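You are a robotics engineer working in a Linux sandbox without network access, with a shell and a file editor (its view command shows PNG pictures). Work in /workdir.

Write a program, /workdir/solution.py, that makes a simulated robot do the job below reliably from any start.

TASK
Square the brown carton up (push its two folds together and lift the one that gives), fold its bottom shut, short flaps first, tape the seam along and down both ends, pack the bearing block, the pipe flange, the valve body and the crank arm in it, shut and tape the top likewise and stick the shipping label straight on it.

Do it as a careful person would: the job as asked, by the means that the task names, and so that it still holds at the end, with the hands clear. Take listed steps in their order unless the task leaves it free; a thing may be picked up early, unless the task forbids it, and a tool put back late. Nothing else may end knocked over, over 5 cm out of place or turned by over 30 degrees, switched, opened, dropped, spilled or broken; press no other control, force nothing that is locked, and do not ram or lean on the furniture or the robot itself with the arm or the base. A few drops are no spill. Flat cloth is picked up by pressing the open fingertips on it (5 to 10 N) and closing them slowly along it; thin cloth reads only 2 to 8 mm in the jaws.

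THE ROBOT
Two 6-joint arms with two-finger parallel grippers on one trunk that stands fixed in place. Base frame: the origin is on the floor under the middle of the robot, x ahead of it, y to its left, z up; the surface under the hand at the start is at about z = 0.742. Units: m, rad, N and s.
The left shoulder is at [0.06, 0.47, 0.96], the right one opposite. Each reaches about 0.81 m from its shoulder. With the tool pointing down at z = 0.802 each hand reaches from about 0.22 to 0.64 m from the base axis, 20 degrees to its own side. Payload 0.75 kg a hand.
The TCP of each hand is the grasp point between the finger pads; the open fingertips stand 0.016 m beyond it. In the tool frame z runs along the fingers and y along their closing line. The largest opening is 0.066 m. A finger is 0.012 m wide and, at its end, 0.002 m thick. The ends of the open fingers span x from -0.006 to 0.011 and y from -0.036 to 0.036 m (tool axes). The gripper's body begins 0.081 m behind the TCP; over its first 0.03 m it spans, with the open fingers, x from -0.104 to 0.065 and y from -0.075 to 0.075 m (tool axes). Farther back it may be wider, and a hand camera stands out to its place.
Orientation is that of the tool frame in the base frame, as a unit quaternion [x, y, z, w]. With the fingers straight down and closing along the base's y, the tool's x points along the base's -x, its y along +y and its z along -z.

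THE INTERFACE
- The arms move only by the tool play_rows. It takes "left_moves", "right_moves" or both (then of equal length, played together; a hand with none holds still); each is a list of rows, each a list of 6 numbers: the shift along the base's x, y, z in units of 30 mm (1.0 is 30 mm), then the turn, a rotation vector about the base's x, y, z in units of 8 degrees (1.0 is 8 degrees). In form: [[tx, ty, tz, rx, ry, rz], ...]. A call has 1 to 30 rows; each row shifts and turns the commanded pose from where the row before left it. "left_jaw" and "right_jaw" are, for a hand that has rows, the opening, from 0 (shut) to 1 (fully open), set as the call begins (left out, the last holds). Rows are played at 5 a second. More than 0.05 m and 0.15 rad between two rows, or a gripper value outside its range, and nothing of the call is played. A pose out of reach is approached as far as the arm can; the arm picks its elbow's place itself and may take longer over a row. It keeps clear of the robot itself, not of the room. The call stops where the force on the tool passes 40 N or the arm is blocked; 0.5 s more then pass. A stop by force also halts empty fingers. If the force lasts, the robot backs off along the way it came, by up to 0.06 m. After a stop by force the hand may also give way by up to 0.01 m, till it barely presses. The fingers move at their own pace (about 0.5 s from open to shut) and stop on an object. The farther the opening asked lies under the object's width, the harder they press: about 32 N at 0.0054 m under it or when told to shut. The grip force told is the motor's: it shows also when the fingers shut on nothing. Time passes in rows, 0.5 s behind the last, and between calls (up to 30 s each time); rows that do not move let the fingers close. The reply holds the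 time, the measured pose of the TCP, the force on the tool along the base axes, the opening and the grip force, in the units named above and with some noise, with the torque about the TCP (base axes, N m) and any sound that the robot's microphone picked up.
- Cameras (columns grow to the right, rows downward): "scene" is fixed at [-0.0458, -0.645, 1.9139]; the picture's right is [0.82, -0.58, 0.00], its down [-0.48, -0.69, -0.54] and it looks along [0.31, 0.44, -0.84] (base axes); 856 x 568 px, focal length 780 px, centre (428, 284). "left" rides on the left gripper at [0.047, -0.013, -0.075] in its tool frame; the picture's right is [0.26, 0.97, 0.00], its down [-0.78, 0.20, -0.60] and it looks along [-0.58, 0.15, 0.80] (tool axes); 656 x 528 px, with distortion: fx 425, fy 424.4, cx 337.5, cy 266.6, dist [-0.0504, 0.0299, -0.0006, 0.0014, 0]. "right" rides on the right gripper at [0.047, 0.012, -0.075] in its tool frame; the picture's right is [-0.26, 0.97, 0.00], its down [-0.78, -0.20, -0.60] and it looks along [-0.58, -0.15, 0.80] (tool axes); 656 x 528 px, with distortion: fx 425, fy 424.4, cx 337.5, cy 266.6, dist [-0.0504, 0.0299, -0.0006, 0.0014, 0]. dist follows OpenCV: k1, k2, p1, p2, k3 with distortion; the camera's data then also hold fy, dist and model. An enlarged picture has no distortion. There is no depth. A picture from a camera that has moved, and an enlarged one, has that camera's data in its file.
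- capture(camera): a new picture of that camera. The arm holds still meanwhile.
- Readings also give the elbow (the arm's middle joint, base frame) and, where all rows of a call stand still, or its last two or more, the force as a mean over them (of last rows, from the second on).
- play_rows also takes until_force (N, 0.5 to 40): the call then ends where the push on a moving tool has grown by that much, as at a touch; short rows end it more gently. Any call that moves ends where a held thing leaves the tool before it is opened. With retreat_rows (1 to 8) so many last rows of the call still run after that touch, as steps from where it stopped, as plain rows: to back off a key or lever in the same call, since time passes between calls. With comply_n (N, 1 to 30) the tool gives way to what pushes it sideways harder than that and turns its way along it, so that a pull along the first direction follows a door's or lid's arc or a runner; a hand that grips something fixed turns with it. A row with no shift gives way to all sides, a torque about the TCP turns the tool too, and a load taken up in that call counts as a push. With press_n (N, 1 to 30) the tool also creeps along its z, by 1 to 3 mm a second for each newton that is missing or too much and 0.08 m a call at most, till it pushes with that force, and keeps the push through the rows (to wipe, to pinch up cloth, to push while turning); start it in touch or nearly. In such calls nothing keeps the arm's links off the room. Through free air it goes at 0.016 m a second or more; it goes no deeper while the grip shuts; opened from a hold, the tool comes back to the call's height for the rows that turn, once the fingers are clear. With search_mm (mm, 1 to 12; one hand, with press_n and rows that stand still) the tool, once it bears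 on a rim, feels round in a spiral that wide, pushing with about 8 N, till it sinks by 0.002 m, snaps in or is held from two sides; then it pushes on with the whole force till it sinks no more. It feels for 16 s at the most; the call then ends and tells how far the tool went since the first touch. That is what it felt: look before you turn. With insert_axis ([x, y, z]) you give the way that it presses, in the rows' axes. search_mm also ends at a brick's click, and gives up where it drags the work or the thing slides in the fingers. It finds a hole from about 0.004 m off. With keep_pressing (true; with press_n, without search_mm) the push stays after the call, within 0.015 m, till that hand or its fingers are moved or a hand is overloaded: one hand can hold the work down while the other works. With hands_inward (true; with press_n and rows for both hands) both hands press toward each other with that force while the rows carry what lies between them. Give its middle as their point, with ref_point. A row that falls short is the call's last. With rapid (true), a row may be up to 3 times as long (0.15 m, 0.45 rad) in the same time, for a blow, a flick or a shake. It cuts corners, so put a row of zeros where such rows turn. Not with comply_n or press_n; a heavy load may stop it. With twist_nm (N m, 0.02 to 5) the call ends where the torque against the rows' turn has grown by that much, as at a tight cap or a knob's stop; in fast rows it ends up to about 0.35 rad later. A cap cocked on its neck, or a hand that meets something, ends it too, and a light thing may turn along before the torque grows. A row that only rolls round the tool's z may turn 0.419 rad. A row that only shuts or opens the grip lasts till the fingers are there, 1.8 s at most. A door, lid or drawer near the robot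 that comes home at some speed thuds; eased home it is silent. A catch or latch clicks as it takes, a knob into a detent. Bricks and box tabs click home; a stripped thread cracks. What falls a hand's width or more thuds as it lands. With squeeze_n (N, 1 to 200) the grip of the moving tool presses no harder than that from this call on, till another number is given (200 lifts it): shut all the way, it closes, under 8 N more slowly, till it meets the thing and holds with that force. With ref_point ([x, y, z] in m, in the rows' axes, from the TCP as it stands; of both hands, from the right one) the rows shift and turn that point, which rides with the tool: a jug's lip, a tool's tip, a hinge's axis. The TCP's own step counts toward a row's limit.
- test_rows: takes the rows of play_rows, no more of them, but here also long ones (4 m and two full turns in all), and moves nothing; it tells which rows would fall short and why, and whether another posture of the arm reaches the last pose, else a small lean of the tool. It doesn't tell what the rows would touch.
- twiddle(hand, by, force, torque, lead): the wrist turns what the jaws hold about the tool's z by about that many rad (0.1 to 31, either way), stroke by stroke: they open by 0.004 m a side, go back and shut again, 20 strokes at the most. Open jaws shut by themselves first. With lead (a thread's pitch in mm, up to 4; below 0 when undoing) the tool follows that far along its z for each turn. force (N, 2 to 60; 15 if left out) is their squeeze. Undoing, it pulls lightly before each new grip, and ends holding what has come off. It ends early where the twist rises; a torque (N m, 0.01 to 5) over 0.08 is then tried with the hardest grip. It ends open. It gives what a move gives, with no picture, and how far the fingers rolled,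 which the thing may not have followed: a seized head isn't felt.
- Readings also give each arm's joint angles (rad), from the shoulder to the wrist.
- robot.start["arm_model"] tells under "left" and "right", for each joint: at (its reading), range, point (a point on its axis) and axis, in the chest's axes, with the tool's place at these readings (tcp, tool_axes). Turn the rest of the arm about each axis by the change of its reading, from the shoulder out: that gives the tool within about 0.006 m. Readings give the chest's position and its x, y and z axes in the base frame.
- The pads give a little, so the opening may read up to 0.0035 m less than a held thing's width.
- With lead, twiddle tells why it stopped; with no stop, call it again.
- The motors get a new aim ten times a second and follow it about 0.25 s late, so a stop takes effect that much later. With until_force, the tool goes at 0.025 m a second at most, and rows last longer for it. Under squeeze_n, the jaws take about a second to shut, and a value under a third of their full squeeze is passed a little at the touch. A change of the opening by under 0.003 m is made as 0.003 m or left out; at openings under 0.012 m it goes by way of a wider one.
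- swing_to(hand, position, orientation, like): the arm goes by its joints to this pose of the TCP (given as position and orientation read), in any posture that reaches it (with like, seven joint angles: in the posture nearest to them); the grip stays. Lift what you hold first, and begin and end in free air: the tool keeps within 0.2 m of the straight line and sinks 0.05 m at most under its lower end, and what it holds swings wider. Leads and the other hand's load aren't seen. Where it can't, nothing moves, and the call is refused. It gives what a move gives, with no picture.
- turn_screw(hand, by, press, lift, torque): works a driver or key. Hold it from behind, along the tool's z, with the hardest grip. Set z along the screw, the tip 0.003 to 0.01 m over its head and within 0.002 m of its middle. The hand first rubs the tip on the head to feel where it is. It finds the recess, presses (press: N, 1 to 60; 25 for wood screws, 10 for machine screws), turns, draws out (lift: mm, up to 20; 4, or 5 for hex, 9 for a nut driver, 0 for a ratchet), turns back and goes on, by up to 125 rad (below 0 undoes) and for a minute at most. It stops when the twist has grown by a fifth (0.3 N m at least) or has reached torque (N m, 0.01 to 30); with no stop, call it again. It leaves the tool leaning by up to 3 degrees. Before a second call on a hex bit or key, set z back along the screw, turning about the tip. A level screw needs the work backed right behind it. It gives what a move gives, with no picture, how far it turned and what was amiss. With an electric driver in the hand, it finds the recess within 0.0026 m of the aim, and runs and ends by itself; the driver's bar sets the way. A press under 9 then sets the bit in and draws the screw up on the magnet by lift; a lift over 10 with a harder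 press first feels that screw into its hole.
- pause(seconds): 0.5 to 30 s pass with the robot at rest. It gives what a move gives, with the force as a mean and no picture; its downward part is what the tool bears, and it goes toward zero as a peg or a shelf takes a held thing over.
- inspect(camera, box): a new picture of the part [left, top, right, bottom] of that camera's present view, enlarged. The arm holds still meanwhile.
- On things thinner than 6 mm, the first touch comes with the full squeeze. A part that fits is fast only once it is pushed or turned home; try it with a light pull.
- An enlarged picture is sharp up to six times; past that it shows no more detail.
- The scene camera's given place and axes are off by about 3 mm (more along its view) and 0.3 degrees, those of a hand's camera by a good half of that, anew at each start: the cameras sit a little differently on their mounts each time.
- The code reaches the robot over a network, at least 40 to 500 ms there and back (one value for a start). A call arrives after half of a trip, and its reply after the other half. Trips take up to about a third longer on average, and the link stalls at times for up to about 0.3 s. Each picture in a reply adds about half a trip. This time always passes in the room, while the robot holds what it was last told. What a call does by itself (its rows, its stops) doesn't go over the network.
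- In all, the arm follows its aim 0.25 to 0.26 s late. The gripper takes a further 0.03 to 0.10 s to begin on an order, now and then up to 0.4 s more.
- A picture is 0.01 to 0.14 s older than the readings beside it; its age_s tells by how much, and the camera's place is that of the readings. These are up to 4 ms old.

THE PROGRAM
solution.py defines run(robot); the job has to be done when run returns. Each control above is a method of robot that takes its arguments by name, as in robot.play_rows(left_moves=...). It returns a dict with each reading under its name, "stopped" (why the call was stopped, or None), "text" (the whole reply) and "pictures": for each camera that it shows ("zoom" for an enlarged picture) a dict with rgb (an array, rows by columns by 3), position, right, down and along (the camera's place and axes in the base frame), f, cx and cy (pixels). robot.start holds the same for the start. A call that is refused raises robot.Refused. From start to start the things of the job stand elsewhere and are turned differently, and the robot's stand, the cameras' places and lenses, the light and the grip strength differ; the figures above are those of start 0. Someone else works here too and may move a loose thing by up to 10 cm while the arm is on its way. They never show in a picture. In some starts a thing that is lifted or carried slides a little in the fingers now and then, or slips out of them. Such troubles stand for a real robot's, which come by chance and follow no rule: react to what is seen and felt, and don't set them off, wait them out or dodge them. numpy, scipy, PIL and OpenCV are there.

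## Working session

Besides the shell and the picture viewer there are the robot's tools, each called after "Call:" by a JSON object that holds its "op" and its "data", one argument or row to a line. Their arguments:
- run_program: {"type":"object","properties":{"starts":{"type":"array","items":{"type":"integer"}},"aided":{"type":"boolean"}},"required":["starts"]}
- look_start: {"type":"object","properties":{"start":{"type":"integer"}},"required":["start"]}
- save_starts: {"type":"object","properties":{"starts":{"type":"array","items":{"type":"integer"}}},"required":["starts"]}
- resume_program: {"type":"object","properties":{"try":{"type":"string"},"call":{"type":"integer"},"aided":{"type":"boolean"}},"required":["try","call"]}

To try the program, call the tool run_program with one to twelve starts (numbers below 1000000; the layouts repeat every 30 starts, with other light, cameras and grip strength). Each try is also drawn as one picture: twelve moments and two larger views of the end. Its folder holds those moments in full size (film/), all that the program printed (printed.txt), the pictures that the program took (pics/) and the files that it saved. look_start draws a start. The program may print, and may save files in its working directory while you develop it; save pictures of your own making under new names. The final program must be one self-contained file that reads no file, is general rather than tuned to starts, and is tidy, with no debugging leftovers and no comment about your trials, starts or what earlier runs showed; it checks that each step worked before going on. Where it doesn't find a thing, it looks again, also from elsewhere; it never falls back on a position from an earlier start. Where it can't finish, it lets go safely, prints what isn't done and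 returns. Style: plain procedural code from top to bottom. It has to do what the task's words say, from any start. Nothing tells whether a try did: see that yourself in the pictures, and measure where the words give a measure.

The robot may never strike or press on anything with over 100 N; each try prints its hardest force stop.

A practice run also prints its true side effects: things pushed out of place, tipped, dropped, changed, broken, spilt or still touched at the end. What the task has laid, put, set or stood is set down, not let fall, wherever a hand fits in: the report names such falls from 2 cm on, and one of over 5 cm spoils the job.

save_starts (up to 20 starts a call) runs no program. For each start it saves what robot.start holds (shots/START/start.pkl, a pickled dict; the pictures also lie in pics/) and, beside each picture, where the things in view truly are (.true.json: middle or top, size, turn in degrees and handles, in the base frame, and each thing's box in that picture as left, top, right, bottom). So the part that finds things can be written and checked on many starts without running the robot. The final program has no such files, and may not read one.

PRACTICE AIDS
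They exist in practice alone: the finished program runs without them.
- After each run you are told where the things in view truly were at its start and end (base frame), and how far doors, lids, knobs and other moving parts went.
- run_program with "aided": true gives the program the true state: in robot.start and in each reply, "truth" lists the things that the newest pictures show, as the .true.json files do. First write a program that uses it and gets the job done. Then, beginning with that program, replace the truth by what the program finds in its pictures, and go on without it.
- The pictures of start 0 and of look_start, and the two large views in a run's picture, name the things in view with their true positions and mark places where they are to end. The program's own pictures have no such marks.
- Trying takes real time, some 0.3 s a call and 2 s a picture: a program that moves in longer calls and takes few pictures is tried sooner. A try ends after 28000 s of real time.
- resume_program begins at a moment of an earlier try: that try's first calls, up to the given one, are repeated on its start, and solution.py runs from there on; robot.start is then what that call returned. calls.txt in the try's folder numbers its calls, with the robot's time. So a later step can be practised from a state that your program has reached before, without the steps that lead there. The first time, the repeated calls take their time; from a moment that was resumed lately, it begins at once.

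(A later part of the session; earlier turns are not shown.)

View /tmp/a.png

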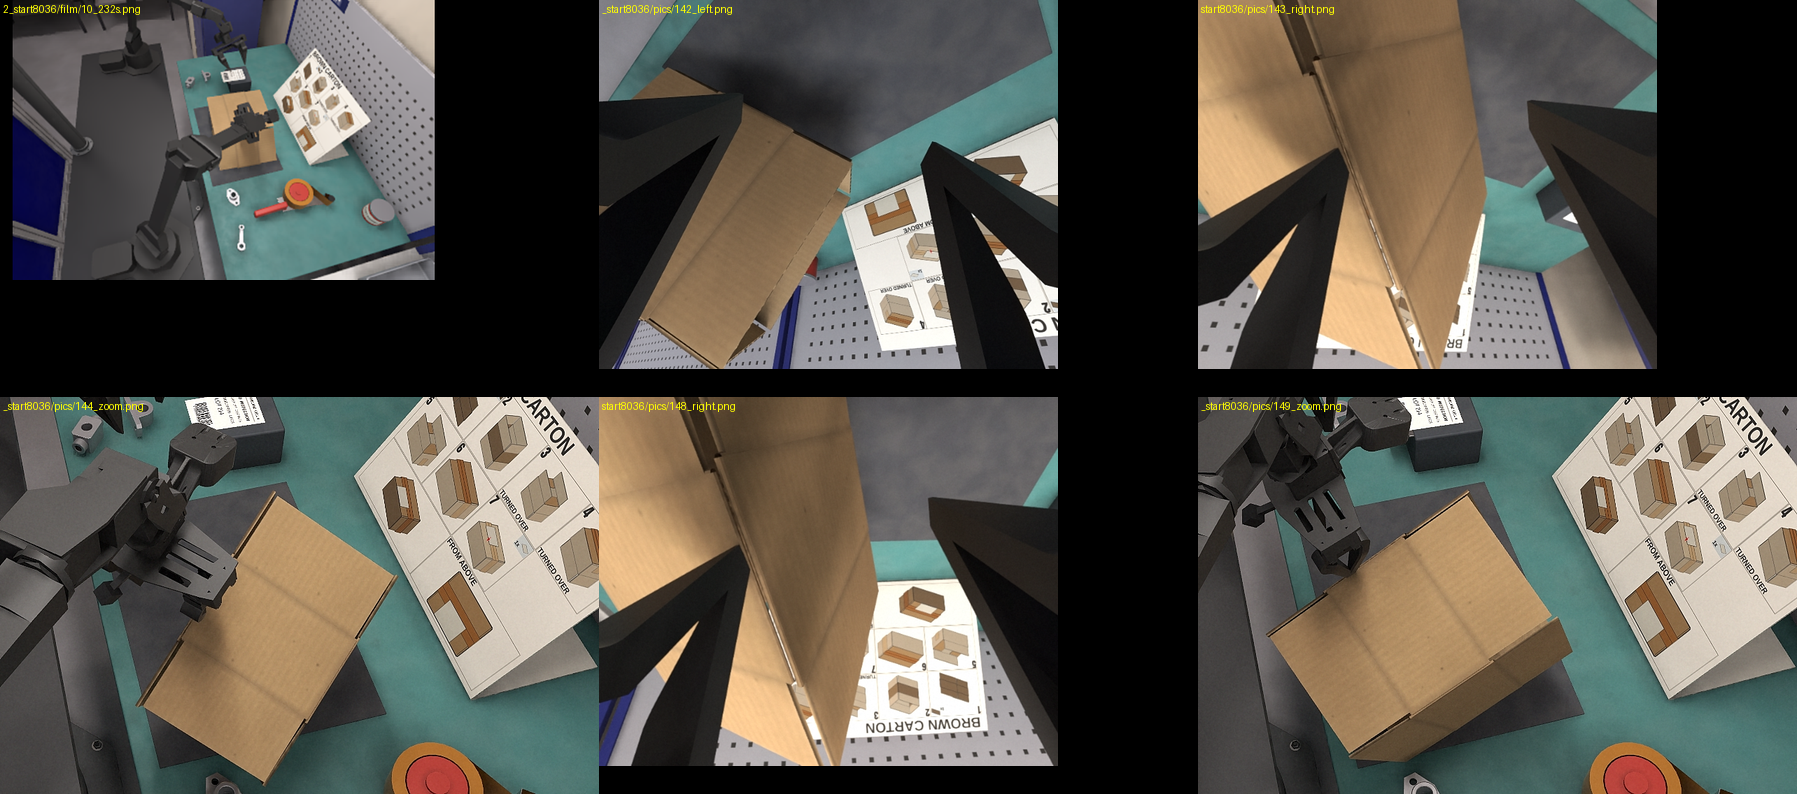

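View /tmp/inside.png

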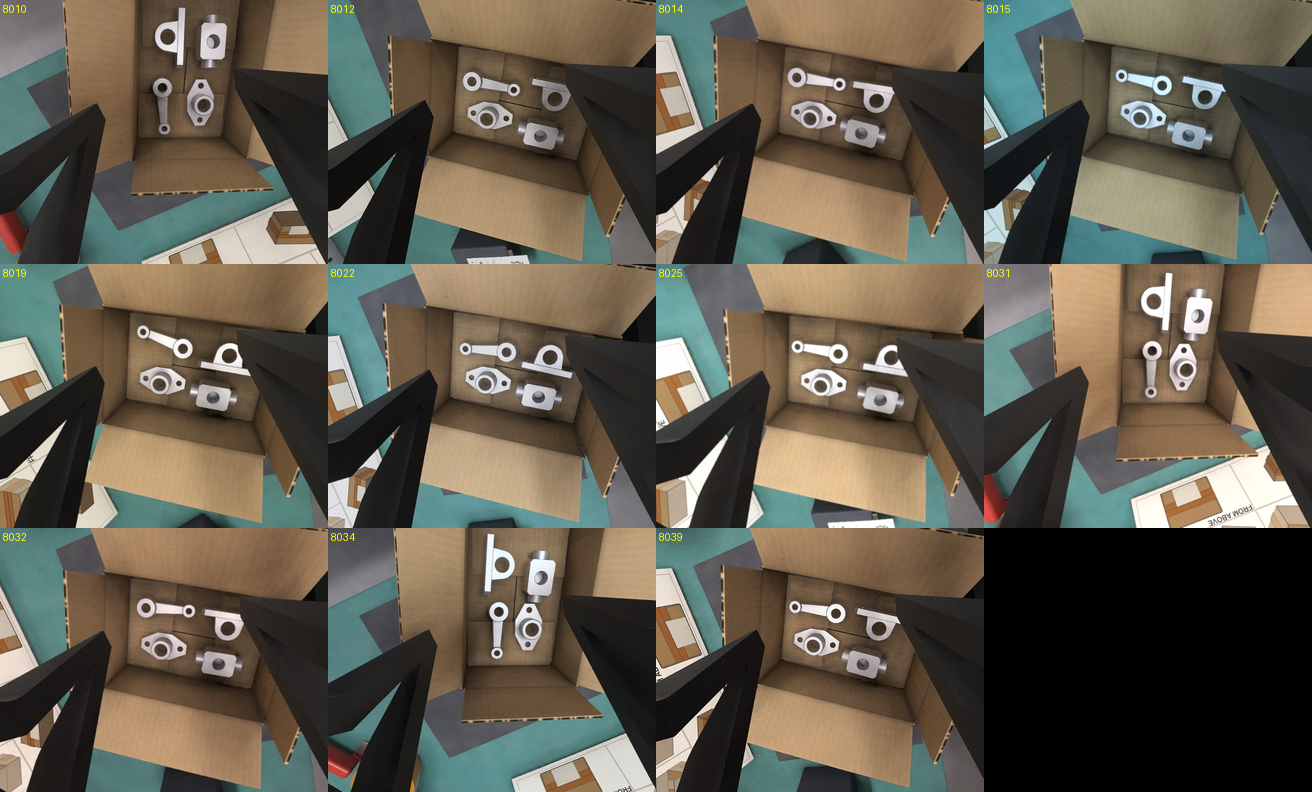

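View /tmp/bottom.png

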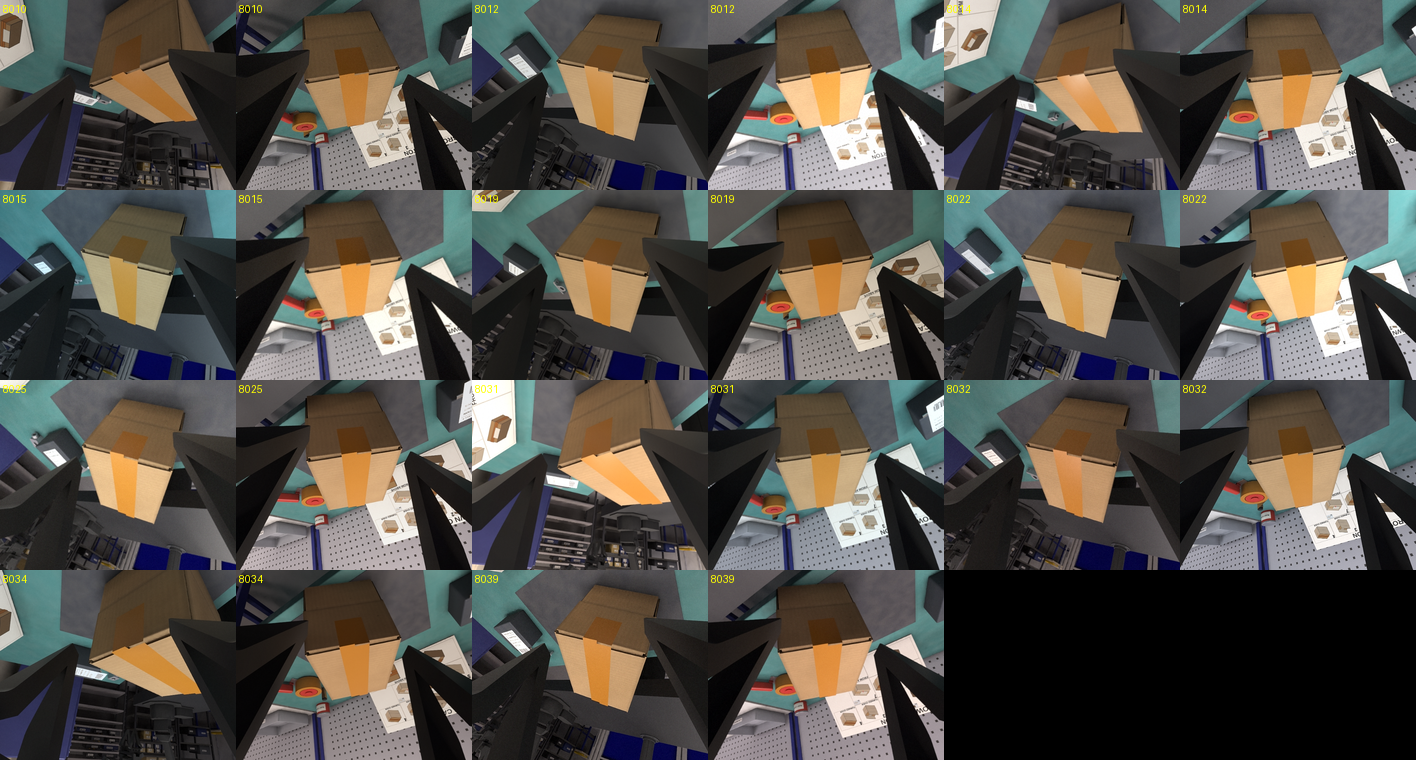

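View /tmp/top.png

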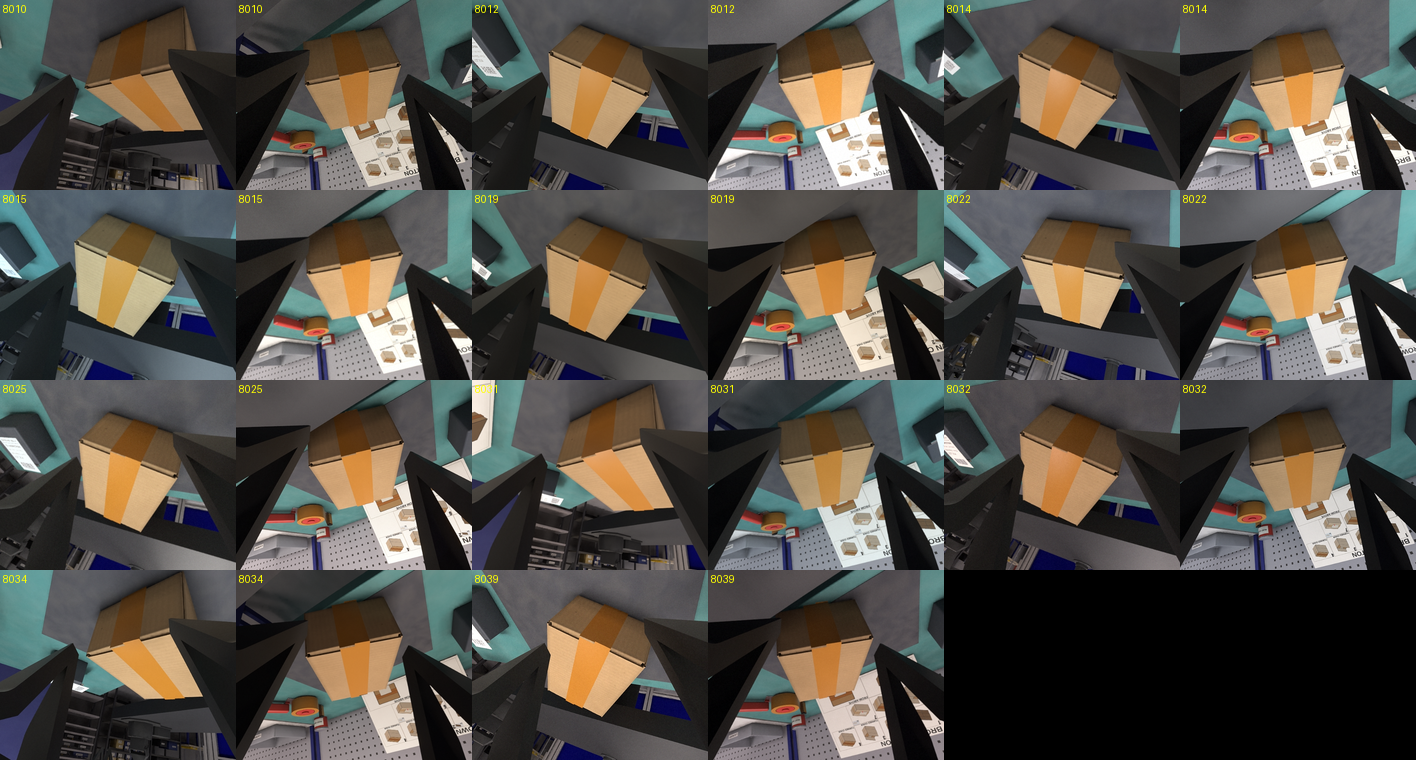

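View /tmp/label.png

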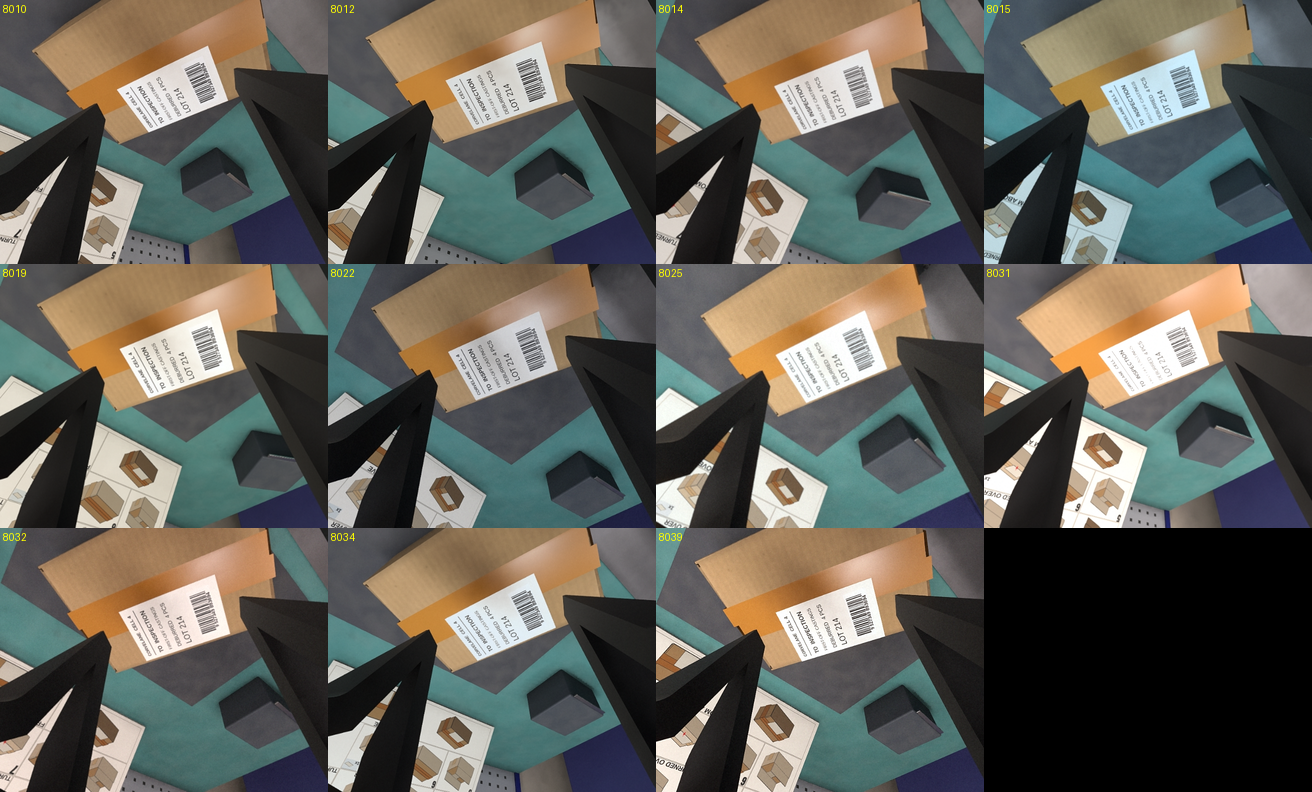

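```bash
cd /workdir && sed -n 1,415p src/motion.py | grep -v '^\s*$' | sed -n 95,400p; cat tools/go.sh; ls src tools | head -80
```

```text
        led = q - offsets(S, hand) + torques / STIFFNESS + STICKING * vec(1, (1 + abs(torques[1])) / 4, 1, 1, 1, 1) * heading
        order = arm_chain(hand, led)[0] @ inv(model) @ T
        orders.append((short_of_stretch(hand, pose(order[:3, 3] + bias[:3], order[:3, :3] @ rot(bias[3:])), 0.602), q, heading))
    return orders
def follow(S, left=None, right=None, jaws=None, **options):
    """Play paths of true tool poses, one pose to a row."""
    paths = {hand: [short_of_stretch(hand, T, 0.598) for T in path] for hand, path in zip(HANDS, (left, right)) if path is not None}
    count = max(len(path) for path in paths.values())
    paths = {hand: path + path[-1:] * (count - len(path)) for hand, path in paths.items()}
    done = 0
    while done < count:
        orders = {hand: orders_for(S, hand, path[done:done + 30]) for hand, path in paths.items()}
        rows, used = {hand: [] for hand in paths}, 0
        for k in range(min(30, count - done)):
            gaps = [gap(S["order"][hand], orders[hand][k][0]) for hand in paths]
            parts = min(30, max(1, *(int(np.ceil(max(d / 0.048, a / 0.145))) for d, a in gaps)))
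            if len(rows[next(iter(paths))]) + parts > 30:
                break
            for hand in paths:
                A, (B, S["joints"][hand], S["heading"][hand]) = S["order"][hand], orders[hand][k]
                row = np.concatenate([(B[:3, 3] - A[:3, 3]) / 0.03, rotvec(B[:3, :3] @ A[:3, :3].T) / (8 * DEG)]) / parts
                rows[hand] += [row.tolist()] * parts
                S["order"][hand], S["aim"][hand] = B, paths[hand][done + k]
            used += 1
        call = dict(options)
        for hand in paths:
            call[hand + "_moves"] = rows[hand]
            if jaws and hand in jaws and done == 0:
                call[hand + "_jaw"] = float(np.clip(jaws[hand] / JAW, 0, 1))
        try:
            S["reply"] = S["robot"].play_rows(**call)
        except S["robot"].Refused as refusal:
            S["reply"] = S["robot"].pause(seconds=0.5) | {"stopped": "stopped, since %s" % refusal}
        odd_note(S)
        done += used
        S["pushing"].update({hand: S["push"][hand] for hand in paths})
        for hand in paths:
            measured = read_joints(S["reply"], hand) + offsets(S, hand)
            if np.abs(measured - S["joints"][hand]).max() > 1.0:
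                note("posture differs", hand, measured / DEG, S["joints"][hand] / DEG)
                S["joints"][hand] = joints_for(hand, S["aim"][hand], measured)
        if S["reply"]["stopped"]:
            note("stopped", S["reply"]["stopped"][:70], [(hand, tip(S, hand), lag(S, hand)[:3] * 1000, read_joints(S["reply"], hand) / DEG, S["reply"][hand + "_contact_force"]) for hand in paths])
            for hand in HANDS:
                resume_from_here(S, hand)
            peek(S, "STOP")
            raise Trouble("the arms were " + S["reply"]["stopped"])
def move(S, left=None, right=None, step=0.035, turn=0.14, **options):
    """Straight lines through one pose or a list of poses for each hand; lists are walked side by side."""
    goals = {hand: [g] if isinstance(g, np.ndarray) else list(g) for hand, g in zip(HANDS, (left, right)) if g is not None}
    paths, last = {hand: [] for hand in goals}, dict(S["aim"])
    for k in range(max(len(g) for g in goals.values())):
        ahead = {hand: g[min(k, len(g) - 1)] for hand, g in goals.items()}
        count = max(1, *(int(np.ceil(max(np.divide(gap(last[hand], T), (step, turn))) - 1e-6)) for hand, T in ahead.items()))
        for hand, T in ahead.items():
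            paths[hand] += [blend(last[hand], T, (i + 1) / count) for i in range(count)]
            last[hand] = T
    follow(S, **paths, **options)
def hull(T):
    return at(T, HAND_HULL)
def hand_solids(opening):
    """The two fingers, then the rest of the hand, in the tool's frame."""
    finger = np.where(BOX_CORNERS[:, 2:] > 0, block((-0.002, 0, 0), (0.010, 0.003, 0.016)), block((-0.032, 0, -0.045), (0.028, 0.024, 0)))
    side = [finger + (0, opening / 2, 0), block((-0.032, opening / 2, -0.081), (0.028, opening / 2 + 0.028, -0.045))]
    return np.array([part * vec(1, s, 1) for part in side for s in (1, -1)] + [
        block((-0.040, -0.076, -0.111), (0.035, 0.076, -0.079)), block((0.030, -0.030, -0.095), (0.066, 0.030, -0.062)),
        block((-0.112, -0.030, -0.137), (-0.040, 0.030, -0.086)), block((-0.036, -0.036, -0.230), (0.036, 0.036, -0.111))])
def clearance(ours, theirs):
    """The least distance between two sets of blocks, a little short if anything; negative where they overlap."""
    edges = np.vstack([(s[:, [1, 2, 4]] - s[:, :1]).reshape(-1, 3) for s in (ours, theirs)])
    edges /= np.linalg.norm(edges, axis=1, keepdims=True) * np.where(edges @ (0.9, 0.3, 0.1) < 0, -1, 1)[:, None]
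    edges = edges[np.unique(np.round(edges, 1) @ (441, 21, 1), return_index=True)[1]]
    i, j = np.triu_indices(len(edges), 1)
    ways = np.vstack([edges, np.cross(edges[i], edges[j]), edges[i] + edges[j], edges[i] - edges[j]])
    ways /= np.maximum(np.linalg.norm(ways, axis=1, keepdims=True), 1e-9)
    a, b = ours @ ways.T, theirs @ ways.T
    return np.maximum(a.min(1)[:, None] - b.max(1)[None], b.min(1)[None] - a.max(1)[:, None]).max(2).min()
def best_of(options, *ratings):
    """The option whose worst rating is the best, and that rating. Ties go to the earlier option."""
    best = (None, -np.inf)
    for option in options:
        score = 1.0
        for rating in ratings:
            score = min(score, rating(option))
            if score <= best[1]:
                break
        else:
            best = (option, score)
            if score >= 0.95:
                break
    return best
def climb(starts, spread, *ratings, rounds=260):
    """Improve the worst rating of the best few starts by random steps; returns the best numbers."""
    random, spread = np.random.default_rng(0), np.asarray(spread, float)
    def rate(x, beaten=-np.inf):
        scores = []
        for rating in ratings:
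            scores += np.minimum(np.atleast_1d(rating(x)), 1.5).tolist()
            if min(scores) <= beaten:
                break
        return -0.1 * np.logaddexp.reduce(-10 * np.array(scores))
    best = (-np.inf, None)
    for score, x in sorted(((rate(x), x) for x in starts), key=lambda found: -found[0])[:4]:
        for k in range(rounds):
            if score > 1.0:
                note("climbed", score)
                return x
            other = x + spread * random.normal(size=len(x)) * (random.random(len(x)) < 0.5) * (1 - 0.8 * k / rounds)
            score, x = max((score, x), (rate(other, score), other), key=lambda found: found[0])
        best = max(best, (score, x), key=lambda found: found[0])
        if score > 0.7:
            break
    note("climbed", best[0])
    return best[1]
def free_path(S, hand, T, floor):
    """From the aim to T: the wrist goes straight, or over a hump to keep the hand above the floor, and turns evenly."""
    q0, q = S["joints"][hand], arm_solutions(hand, T)[0]
    a, b = (P[:3, 3] - HAND_LENGTH * P[:3, 2] for P in (S["aim"][hand], T))
    count = int(np.ceil(max(np.linalg.norm(b - a) / 0.035 + abs(q - q0)[3:5].sum() / 0.25, abs(q - q0)[3:].sum() / 0.13, 2)))
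    first, last = hull(S["aim"][hand])[:, 2].min(), hull(T)[:, 2].min()
    path = []
    for s in np.arange(1, count) / count:
        wrist, P = a + s * (b - a), None
        for _ in range(2):
            if P is not None:
                wrist = wrist + EZ * max(0.0, min(floor, first + 0.6 * s, last + 0.6 * (1 - s)) - hull(P)[:, 2].min())
            out = wrist - shoulder(hand)
            wrist = shoulder(hand) + unit(out) * min(np.linalg.norm(out), 0.60)
            arm = arm_solutions(hand, pose(wrist + HAND_LENGTH * EZ))[0]
            P = arm_chain(hand, np.concatenate([arm[:3], (q0 + s * (q - q0))[3:]]))[0]
        path.append(P)
    return path + [T]
def travel(S, left=None, right=None, floor=0.86, **options):
    """Through free air to the first of the poses that each hand is to take, in the posture that suits them all."""
    paths = {}
    for hand, goal in zip(HANDS, (left, right)):
        if goal is not None:
            poses = [goal] if isinstance(goal, np.ndarray) else goal
            if not arm_solutions(hand, poses[0]):
                raise Trouble("the %s hand can't reach its work" % hand)
            paths[hand] = free_path(S, hand, poses[0], floor)
    follow(S, **paths, **options)
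    for hand in paths:
        if np.any(np.divide(gap(S["aim"][hand], tool(S, hand)), (0.025, 0.14)) > 1):
            note("trails", hand, lag(S, hand) * vec(1000, 1000, 1000, 57, 57, 57), read_joints(S["reply"], hand) / DEG, S["joints"][hand] / DEG)
            peek(S, "trails")
            anchor(S, hand)
def go(S, hand, goal, jaw=None, **options):
    move(S, **{hand: goal}, jaws=None if jaw is None else {hand: jaw}, **options)
def set_jaw(S, hand, opening, rows=3, **options):
    follow(S, **{hand: [S["aim"][hand]] * rows}, jaws={hand: opening}, **options)
def lag(S, hand):
    """How far the tool is from its aim: shift and turn."""
    A, T = S["aim"][hand], tool(S, hand)
    return np.concatenate([A[:3, 3] - T[:3, 3], rotvec(A[:3, :3] @ T[:3, :3].T)])
def settle(S, *hands, within=0.002, tries=3):
    """In free air, take out what the soft joints leave between the aim and the tool."""
    for _ in range(tries):
        off = [hand for hand in hands if np.linalg.norm(lag(S, hand)[:3]) > within or np.linalg.norm(lag(S, hand)[3:]) > 0.03]
        if not off:
            return
        for hand in off:
            miss = joints_for(hand, tool(S, hand), S["joints"][hand]) - S["joints"][hand]
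            S["heading"][hand] = np.clip(S["heading"][hand] - miss / (0.25 * STICKING) * (np.abs(miss) > 0.12 * DEG), -1, 1)
            limit = np.repeat([0.045, 0.16], 3)
            behind = np.concatenate([lag(S, hand)[:3], lag(S, hand)[3:] @ S["aim"][hand][:3, :3]])
            S["bias"][hand] = np.clip(S["bias"][hand] + 0.8 * behind, -limit, limit)
        follow(S, **{hand: [S["aim"][hand]] for hand in off})
def feel(S, hand, way, limit, step=0.002, behind=0.0035):
    """Creep along a way till the tool stays behind its aim. Returns whether it met something."""
    start, before = S["aim"][hand], lag(S, hand)[:3] @ way
    for distance in np.arange(step, limit + step / 2, step):
        follow(S, **{hand: [shifted(start, distance * way)]})
        if lag(S, hand)[:3] @ way - before > behind:
            return True
    return False
def strongest_push(S, hand, way):
    """The most that the soft joints give along a way before the arm counts as blocked."""
    model, points, dirs = arm_chain(hand, S["joints"][hand])
    J = np.cross(dirs, model[:3, 3] - points)
    return 0.056 / np.linalg.norm(J.T @ (J @ way / STIFFNESS))
def point_lag(S, hand):
    return at(S["aim"][hand], S["point"][hand]) - at(tool(S, hand), S["point"][hand])
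def missing_force(S, hand, behind=None):
    """The further push that would bring a lagging tool to its aim."""
    model, points, dirs = arm_chain(hand, S["joints"][hand])
    J = np.cross(dirs, at(model, S["point"][hand]) - points)
    return np.linalg.solve(J.T @ (J / STIFFNESS[:, None]) + 0.0015 * np.eye(3), point_lag(S, hand) if behind is None else behind)
def bear_along(S, steps, most=6.0, step=0.008):
    """Take each hand through its (pose, expected push) steps; what it lags is made up for by pushing harder, up to a limit."""
    extra = {hand: np.zeros(3) for hand in steps}
    for k in range(len(next(iter(steps.values())))):
        for hand in steps:
            S["push"][hand] = steps[hand][k][1] + extra[hand]
        move(S, **{hand: steps[hand][k][0] for hand in steps}, step=step)
        bear_note(S, k)
        for hand in steps:
            extra[hand] = extra[hand] + 0.8 * missing_force(S, hand)
            extra[hand] *= min(1.0, most / max(np.linalg.norm(extra[hand]), 1e-9))
def rest(S, seconds=0.5):
    S["reply"] = S["robot"].pause(seconds=seconds)
def look(S, camera):
    return make_view(S, camera, S["robot"].capture(camera=camera)["pictures"][camera], S["reply"])
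def look_closely(S, points):
    """An enlarged picture of the scene camera round these points."""
    picture = S["scene"]
    h, w = picture["rgb"].shape[:2]
    uv = project(picture, points)
    size = min(max(np.ptp(uv[:, 0]) / w, np.ptp(uv[:, 1]) / h, 1 / 6) * vec(w, h), vec(w, h), key=lambda s: s[0])
    corner = np.clip((uv.min(0) + uv.max(0) - size) / 2, 0, vec(w, h) - size)
    box = [int(round(v)) for v in (*corner, *(corner + size))]
    return make_view(S, "scene", S["robot"].inspect(camera="scene", box=box)["pictures"]["zoom"], S["reply"])
def leaning(tilt, towards, closing):
    """Tool axes with the fingers down, leant by tilt so that they point towards a bearing, closing along another."""
    z = vec(np.sin(tilt) * np.cos(towards), np.sin(tilt) * np.sin(towards), -np.cos(tilt))
    lean = rot(unit(np.cross(-EZ, z)) * abs(tilt))
    return lean @ axes(-EZ, vec(np.cos(closing), np.sin(closing), 0))
def eased(hand, T, limit=0.575):
    """The pose, leant about the fingertips towards the shoulder as far as the arm's reach needs."""
    for _ in range(40):
        if reach(hand, T) > limit:
            T = turned(T, unit(np.cross(T[:3, 2], at(T, TIP) - shoulder(hand))) * DEG, at(T, TIP))
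    return T
def parked(hand):
    return pose((0.27, 0.40 * SIDE[hand], 1.0), axes(-EZ, EY))
def lift_off(S, *hands):
    """The hands stop pushing and rise straight up a little, so that they drag nothing along."""
    S["push"].update({hand: np.zeros(3) for hand in hands})
    move(S, **{hand: [shifted(S["aim"][hand], up * EZ) for up in (0.004, 0.014)] for hand in hands})
#!/bin/bash
# usage: [P=1] go.sh [run tag] [last] : write the dev driver
cd /workdir
if [ -n "$2" ]; then A="first='$2',run='$1',"; grep "== saved $2 " runs/$1/log.txt; fi
[ -n "$3" ] && A="${A}last='$3',"
[ -n "$P" ] && A="${A}pics=True,"
cat > solution.py <<EOT
import sys; sys.path[:0]=['/workdir/src','/workdir/tools']
from main import *
from dev import *
hook(); watch_travel()
def run(robot):
    drive(robot,STEPS,$A)
EOT
python3 -c "import solution"
src:
HEAD.txt
__pycache__
carton.py
dev.py
dev0.py
flaps.py
geom.py
gun.py
label.py
main.py
motion.py
parts.py
seam.py
square.py
survey.py
things.py
vision.py

tools:
__pycache__
build.py
built_114.py
built_124.py
built_125.py
built_129.py
built_132.py
cams.pkl
cams.py
cams2.pkl
cams2.py
ed.py
exp021.py
final_check.py
flaps_old.py
go.sh
grips.pkl
gun_088.py
gun_old.py
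gunpath.py
ident.py
ident2.py
ident3.py
last.sh
layouts.pkl
lg.sh
mont.py
motion_old.py
moves.py
odd.py
plot.py
rect.py
sq.py
src_081
src_098
src_103
src_109
src_113
src_114
src_117
src_118
src_124
src_129
src_132
tape.sh
topdown.py
wrap.py
```

```bash
cd /workdir && cat > solution.py <<'EOF'
import numpy as np
from scipy.spatial.transform import Rotation as Rot
def run(robot):
    r = robot.pause(seconds=0.5)
    def R(r): return Rot.from_quat(r["right_orientation"]).as_matrix()
    M = R(r); s = -np.sign(M[1,1]); u = s*M[:,1]*np.array([1,1,0]); u/=np.linalg.norm(u); z=np.array([0,0,1.]); a=np.cross(u,z)
    def show(tag, r):
        M=R(r); p=np.array(r["right_position"])
        print(tag, np.round(p+M@[0.004,s*0.033,0.016],4), np.round(p+M@[0.004,-s*0.033,0.016],4), r["right_contact_force"], r["stopped"])
        robot.capture(camera="right"); robot.inspect(camera="scene", box=[330,160,630,360])
    show("start", r)
    r = robot.play_rows(right_moves=[list(u*0.4)+[0,0,0]]*5); show("aside", r)
    r = robot.play_rows(right_moves=[list(-u*0.4)+[0,0,0]]*5); show("back", r)
    r = robot.play_rows(right_moves=[[0,0,0]+list(a*27/8/6)]*6, ref_point=list(R(r)@[0.004,s*0.033,0.016])); show("upright", r)
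    r = robot.play_rows(right_moves=[[0,0,-0.04]+list(a*16/8/5)]*5, ref_point=list(R(r)@[0.004,-s*0.033,0.016])); show("lever", r)
    r = robot.play_rows(right_moves=[[0,0,0.4,0,0,0]]*4); show("up", r)
EOF
```

```text
(no output)
```

Call:
{"op": "resume_program", "data": {
  "try": "132_start8036",
  "call": 107
}}

```text
start 8036: the program ran to its end; ended at 254 s after 18 calls; force stops 0; side effects: none; picture: runs/133_start8036/film.png
truly, at the start (base frame, m): brown carton middle [0.427, -0.051, 0.744], turned -75.0 degrees; bearing block middle [0.389, 0.364, 0.754], turned 95.0 degrees; brown carton inside top [0.384, -0.063, 0.82], turned -75.0 degrees; pipe flange middle [0.344, -0.329, 0.756], turned -77.0 degrees; valve body middle [0.291, 0.335, 0.757], turned 54.0 degrees; crank arm middle [0.331, -0.485, 0.752], turned 72.0 degrees; shipping label middle [0.508, 0.27, 0.815], turned -92.0 degrees; brown carton back bottom flap middle [0.379, -0.219, 0.753], turned to 0.0 degrees (shut 90.0, open 0.0); brown carton back wall middle [0.465, -0.196, 0.753], turned to 178.0 degrees (shut 90.0, open 0.0); brown carton front bottom flap middle [0.341, -0.074, 0.744], turned to 0.0 degrees (shut 90.0, open 0.0); brown carton left bottom flap middle [0.336, -0.039, 0.75], turned to 0.0 degrees (shut 90.0, open 0.0); brown carton back top flap middle [0.551, -0.173, 0.753], turned to 0.0 degrees (shut 90.0, open 0.0); brown carton left wall middle [0.418, -0.017, 0.75], turned to 2.0 degrees (shut 90.0, open 0.0); brown carton front top flap middle [0.513, -0.028, 0.744], turned to 0.0 degrees (shut 90.0, open 0.0); label feeder middle [0.534, 0.269, 0.777], turned -92.0 degrees; brown carton left top flap middle [0.5, 0.005,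 0.75], turned to 0.0 degrees (shut 90.0, open 0.0)
truly, at the end (base frame, m): brown carton middle [0.473, -0.16, 0.744], turned -97.0 degrees; bearing block middle [0.389, 0.364, 0.754], turned 95.0 degrees; pipe flange middle [0.343, -0.33, 0.756], turned -75.0 degrees; valve body middle [0.291, 0.335, 0.757], turned 54.0 degrees; crank arm middle [0.331, -0.485, 0.752], turned 72.0 degrees; shipping label middle [0.508, 0.27, 0.815], turned -92.0 degrees; brown carton back wall middle [0.474, -0.153, 0.897], turned to 87.4 degrees (shut 90.0, open 0.0); brown carton back bottom flap middle [0.386, -0.143, 0.897], turned to 0.0 degrees (shut 90.0, open 0.0); brown carton back top flap middle [0.562, -0.163, 0.897], turned to 0.0 degrees (shut 90.0, open 0.0); brown carton right wall middle [0.461, -0.268, 0.821], turned to 92.6 degrees (shut 90.0, open 0.0); brown carton right bottom flap middle [0.376, -0.258, 0.82], turned to 0.0 degrees (shut 90.0, open 0.0); brown carton left wall middle [0.487, -0.045, 0.821], turned to 92.6 degrees (shut 90.0, open 0.0); brown carton right top flap middle [0.545, -0.277, 0.82], turned to 0.0 degrees (shut 90.0, open 0.0); brown carton left bottom flap middle [0.402, -0.036, 0.821], turned to -0.0 degrees (shut 90.0, open 0.0); brown carton left top flap middle [0.571, -0.055, 0.821], turned to -0.0 degrees (shut 90.0, open 0.0); brown carton front bottom flap middle [0.385, -0.15, 0.744], turned to 1.1 degrees (shut 90.0, open 0.0)
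truly, parts that move: brown carton back bottom flap turns from 90 (shut) to 0 (open) degrees: 0 at the start, 0 to 0 on the way, 0 at the end; brown carton back wall turns from 90 (shut) to 0 (open) degrees: 178 at the start, 45 to 178 on the way, 87.4 at the end; brown carton front bottom flap turns from 90 (shut) to 0 (open) degrees: 0 at the start, 0 to 2.9 on the way, 1.1 at the end; brown carton left bottom flap turns from 90 (shut) to 0 (open) degrees: 0 at the start, 0 to 0 on the way, -0 at the end; brown carton back top flap turns from 90 (shut) to 0 (open) degrees: 0 at the start, 0 to 0 on the way, 0 at the end; brown carton left wall turns from 90 (shut) to 0 (open) degrees: 2 at the start, 2 to 135 on the way, 92.6 at the end; brown carton front top flap turns from 90 (shut) to 0 (open) degrees: 0 at the start, 0 to 0.1 on the way, 0.1 at the end; brown carton left top flap turns from 90 (shut) to 0 (open) degrees: 0 at the start, 0 to 0 on the way, -0 at the end
start [ 0.4482 -0.202   0.8971] [ 0.4421 -0.1444  0.9288] [7.6, 5.5, -2.1] None
aside [ 0.454  -0.2622  0.8978] [ 0.4478 -0.2047  0.9296] [10.6, 4.7, -1.9] None
back [ 0.4479 -0.209   0.9022] [ 0.4416 -0.1515  0.9339] [-8.2, -5.3, -0.7] None
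upright [ 0.4484 -0.208   0.9028] [ 0.4406 -0.1425  0.905 ] [-9.1, -7.1, -1.1] None
lever [ 0.451 -0.207  0.917] [ 0.4432 -0.1435  0.9008] [-8.3, -9.1, -0.7] None
up [ 0.451  -0.2059  0.9549] [ 0.4432 -0.1426  0.938 ] [-3.6, -4.5, -3.7] None
```

```bash
cd /workdir && P=runs/133_start8036/pics && ls $P | grep png | tail -14 && python3 tools/mont.py /tmp/a.png 6 0.42 $(ls $P/*_right.png | tail -6) $(ls $P/*_zoom.png | tail -6); cat src/dev.py | head -120; grep -n "^def " src/vision.py
```

```text
138_right.png
139_zoom.png
141_right.png
142_zoom.png
144_right.png
145_zoom.png
148_right.png
149_zoom.png
151_right.png
152_zoom.png
154_right.png
155_zoom.png
import pickle,sys,os,json
import motion
from motion import *
LOG=[None]
def fmt(x):
    if isinstance(x,np.ndarray): return np.round(x,4).tolist() if x.dtype.kind=='f' else x.tolist()
    if isinstance(x,(float,np.floating)): return round(float(x),4)
    if isinstance(x,(tuple,list)): return [fmt(y) for y in x]
    if isinstance(x,dict): return {k:fmt(y) for k,y in x.items()}
    return x
def L(*a):
    if LOG[0] is None: LOG[0]=open('log.txt','w')
    print(*[fmt(x) for x in a],file=LOG[0],flush=True)
def hook():
    for m in list(sys.modules.values()):
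        if getattr(m,'__file__','') and str(m.__file__).startswith('/workdir/src') and hasattr(m,'note'): m.note=L; m.peek=peek_; m.show_fit=show_fit_; m.bear_note=bear_note_; m.odd_note=odd_note_; m.tape_pictures=tape_pictures_; m.true_side=true_side_
def save(S,tag):
    n=S['robot']._n-1+S.get('call0',0)
    d={k:v for k,v in S.items() if k not in('robot','views')}
    d['call0']=n
    d['scene']={k:v for k,v in d['scene'].items() if k in('rgb','T','f','c','camera','read')}
    pickle.dump(d,open(f'state_{tag}.pkl','wb')); L('== saved',tag,'call',n,'t',S['reply']['t'])
def load(robot,run,tag):
    S=pickle.load(open(f'/workdir/runs/{run}/state_{tag}.pkl','rb')); S['robot']=robot
    if 'joints' not in S:
        S['joints']={h:read_joints(S['reply'],h)+offsets(S,h) for h in HANDS};S['heading']={h:np.zeros(6) for h in HANDS}
    for k in('push','pushing'): S.setdefault(k,{h:np.zeros(3) for h in HANDS})
    if int(run[:3])<68:
        for h in HANDS: S['bias'][h][3:]=S['bias'][h][3:]@S['aim'][h][:3,:3]
    S.setdefault('point',{h:TIP for h in HANDS});S.setdefault('load',{h:(TIP,0.0) for h in HANDS})
    if int(run[:3])<73:
        for h in HANDS:
            S['bias'][h]=np.zeros(6);O=orders_for(S,h,[S['aim'][h]])[0][0];A=S['order'][h]
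            S['bias'][h]=np.concatenate([A[:3,3]-O[:3,3],rotvec(O[:3,:3].T@A[:3,:3])])
    S.setdefault('cast',{c:np.zeros(2) for c in (*HANDS,'scene')});S.setdefault('scene known',True);S.setdefault('grip',None);S.setdefault('taken',{});S.setdefault("gun's place",S['things'].get('tape gun'))
    return S
def truth(r):
    return {t['name'].replace('brown carton ',''):t for t in r.get('truth',[])}
def show(S,tag='',hands=HANDS):
    r=S['reply']
    for h in hands: L(tag,h,'t',r['t'],'tip',tip(S,h),'lag',(lag(S,h)[:3]*1000).round(1),(lag(S,h)[3:]/DEG).round(1),'F',r[h+'_contact_force'],'w',width(S,h))
def angles(S,tag='',r=None):
    t=truth(r or S['reply'])
    c=t.get('brown carton',{})
    if c: CARTON[0]=c
    up=c and c['centre'][2]<.83 and abs(c['tilt']-90)<30
    L(tag,c.get('centre'),c.get('yaw'),c.get('tilt'),' '.join(sorted(''.join(w[0] if w!='back' else 'k' for w in k.split())+'=%.0f'%v['now'] for k,v in t.items() if 'now' in v and abs(v['now'])>2.5 and k not in('back wall','right wall') and not (up and 'bottom' in k and abs(v['now']-90)<4))))
def snap(S,tag,c=(0.42,0,0.8),r=0.22,cams=()):
    uv=project(S['scene'],np.array(c)+block((-r*0.7,-r,-0.06),(r*0.7,r,r*0.5)))
    h,w=S['scene']['rgb'].shape[:2]
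    k=min(1,max(np.ptp(uv[:,0])/w,np.ptp(uv[:,1])/h,1/6));size=k*vec(w,h)
    co=np.clip((uv.min(0)+uv.max(0)-size)/2,0,vec(w,h)-size)
    rr=S['robot'].inspect(camera='scene',box=[int(v) for v in (*co,*(co+size))])
    S['snapn']=S.get('snapn',0)+1
    cv2.imwrite(f"s_{S['snapn']:03d}_{tag}.png",rr['pictures']['zoom']['rgb'][...,::-1])
    for cam in cams:
        cv2.imwrite(f"s_{S['snapn']:03d}_{tag}_{cam}.png",S['robot'].capture(camera=cam)['pictures'][cam]['rgb'][...,::-1])
    if 'truth' in rr: angles(S,tag,rr)
    return rr
def fold(S,tag='',cams=()):
    t=truth(snap(S,tag,cams=cams))
    return t['left wall']['now'] if 'left wall' in t else t['right wall']['now'] if 'right wall' in t else 180-t['back wall']['now']
def draw(v,groups):
    im=v['rgb'].copy()
    im[v['hidden']>0]=im[v['hidden']>0]//2+np.array([0,0,60],'u1')
    for name,sol in groups:
        s=(line_samples if sol.shape[1]==2 else outline_samples)(v,v['T'],sol,3)
        if len(s):
            for p in project(v,edge_points(sol.reshape(-1,3),s)): cv2.circle(im,(int(round(p[0])),int(round(p[1]))),1,(255,0,255),-1)
    return im
NF=[0]
def show_fit_(views,groups):
    NF[0]+=1
    cv2.imwrite(f'f_{NF[0]:03d}.png',np.hstack([cv2.resize(draw(v,groups),(int(v['rgb'].shape[1]*400/v['rgb'].shape[0]),400),interpolation=cv2.INTER_AREA) for v in views])[...,::-1])
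def true_things(start):
    d=pickle.load(open('/workdir/tools/layouts.pkl','rb'))[start%30]
    return {n:t for n,t in d.items() if 'carton' not in n}
def true_obstacles(start):
    out=[]
    for n,t in true_things(start).items():
        s=np.array(t['size'])/2;lo,hi=t['foot_top_z']
        if abs(t['tilt']-90)<30: s=s[[0,2,1]]
        out.append(at(pose((*t['centre'][:2],0),rz(t['yaw']*DEG)),block((-s[0],-s[1],lo),(s[0],s[1],hi))))
    return np.array(out)
def keep_view(v,tag):
    pickle.dump({k:v[k] for k in v if k in('rgb','T','f','c','camera','read','hidden','joints','jitter')},open(f'view_{tag}.pkl','wb'))
    cv2.imwrite(f's_v_{tag}.png',v['rgb'][...,::-1])
def load_view(path):
    v=pickle.load(open(path,'rb'))
    soft=cv2.GaussianBlur(v['rgb'].astype(np.float32),(0,0),0.7);log=np.log(soft+6)
    v.update(soft=soft,red=log[...,0]-log[...,1],blue=log[...,2]-log[...,1],light=log[...,1]);return v
def fake_things(S,start):
    from things import SHAPES,remember,thing_frame
    T=true_things(start);S['things']={};S['solids']={};S.setdefault('packed',[])
    for n in SHAPES:
        t=T.get(n) or T.get({'label':'shipping label','tape gun':'red tape gun'}.get(n))
        if t is None: t={'centre':{'tape gun':(.55,-.37),'valve body':(.3,.5),'label':(.58,.3)}[n],'yaw':-90 if n=='label' else 0}
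        remember(S,n,thing_frame(*t['centre'][:2],(t['yaw']+90*(n=='label'))*DEG))
TAGS='seen square up short1 tape1 over open packed short2 tape2 label'.split()
PICS=[False]
def peek_(S,tag,**k):
    if PICS[0] or tag in('STOP','FAILED'): snap(S,tag,**k)
    else: angles(S,tag)
def drive(robot,steps,first=None,last=None,run=None,pics=False,tags=None):
    import traceback,time,motion,main
    names=tags or TAGS; PICS[0]=pics
    S=load(robot,run,first) if first else motion.begin(robot)
    for n,(_,f) in list(zip(names,steps))[names.index(first)+1 if first else 0:names.index(last)+1 if last else None]:
        t0=time.process_time()
        try: f(S)
        except Exception as e:
            L('!! FAILED',n,repr(e),traceback.format_exc()[-600:] if not isinstance(e,Trouble) else '')
            print('FAILED',n,repr(e)); snap(S,'FAILED'); return S
        if n=='seen' and os.path.exists('/workdir/tools/CARD'): snap(S,'card',c=(0.78,0.0,0.85),r=0.2)
        save(S,n); L('cpu',round(time.process_time()-t0,1))
    if not last: main.clear_hands(S); snap(S,'end')
    return S
def bear_note_(S,k):
    r=lambda v:' '.join('%.1f'%x for x in v)
    angles(S,'bear %d L %s | %s R %s | %s'%(k,r(S['push']['left']),r(lag(S,'left')[:3]*1000),r(S['push']['right']),r(lag(S,'right')[:3]*1000)))
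14:def block(low, high):
18:def tints(S, camera, soft):
31:def make_view(S, camera, picture, reply):
59:def read_joints(reply, hand):
63:def project(view, points, T=None):
69:def paint(mask, view, points, T=None, value=1):
83:def sample(image, uv):
91:def ramp(x, low, high):
95:def colour(view, name):
107:def finger_solids(opening):
116:def outline_samples(view, T, solids, spacing):
156:def line_samples(view, T, lines, spacing):
171:def edge_points(corners, s):
176:def find_edges(view, name, p, n, span):
193:def camera_pose(view, errors):
210:def fit_outlines(S, model, start, sigma, views, spans=(24, 14, 8, 5, 4), spacing=6, learn=False):
266:def ground_map(view, image, z, xs, ys):
276:def robot_solids(hand, q, opening):
296:def wall_frames(fold):
308:def flap_frame(frames, wall, end, angle):
314:def carton_solids(T, fold, flaps):
```

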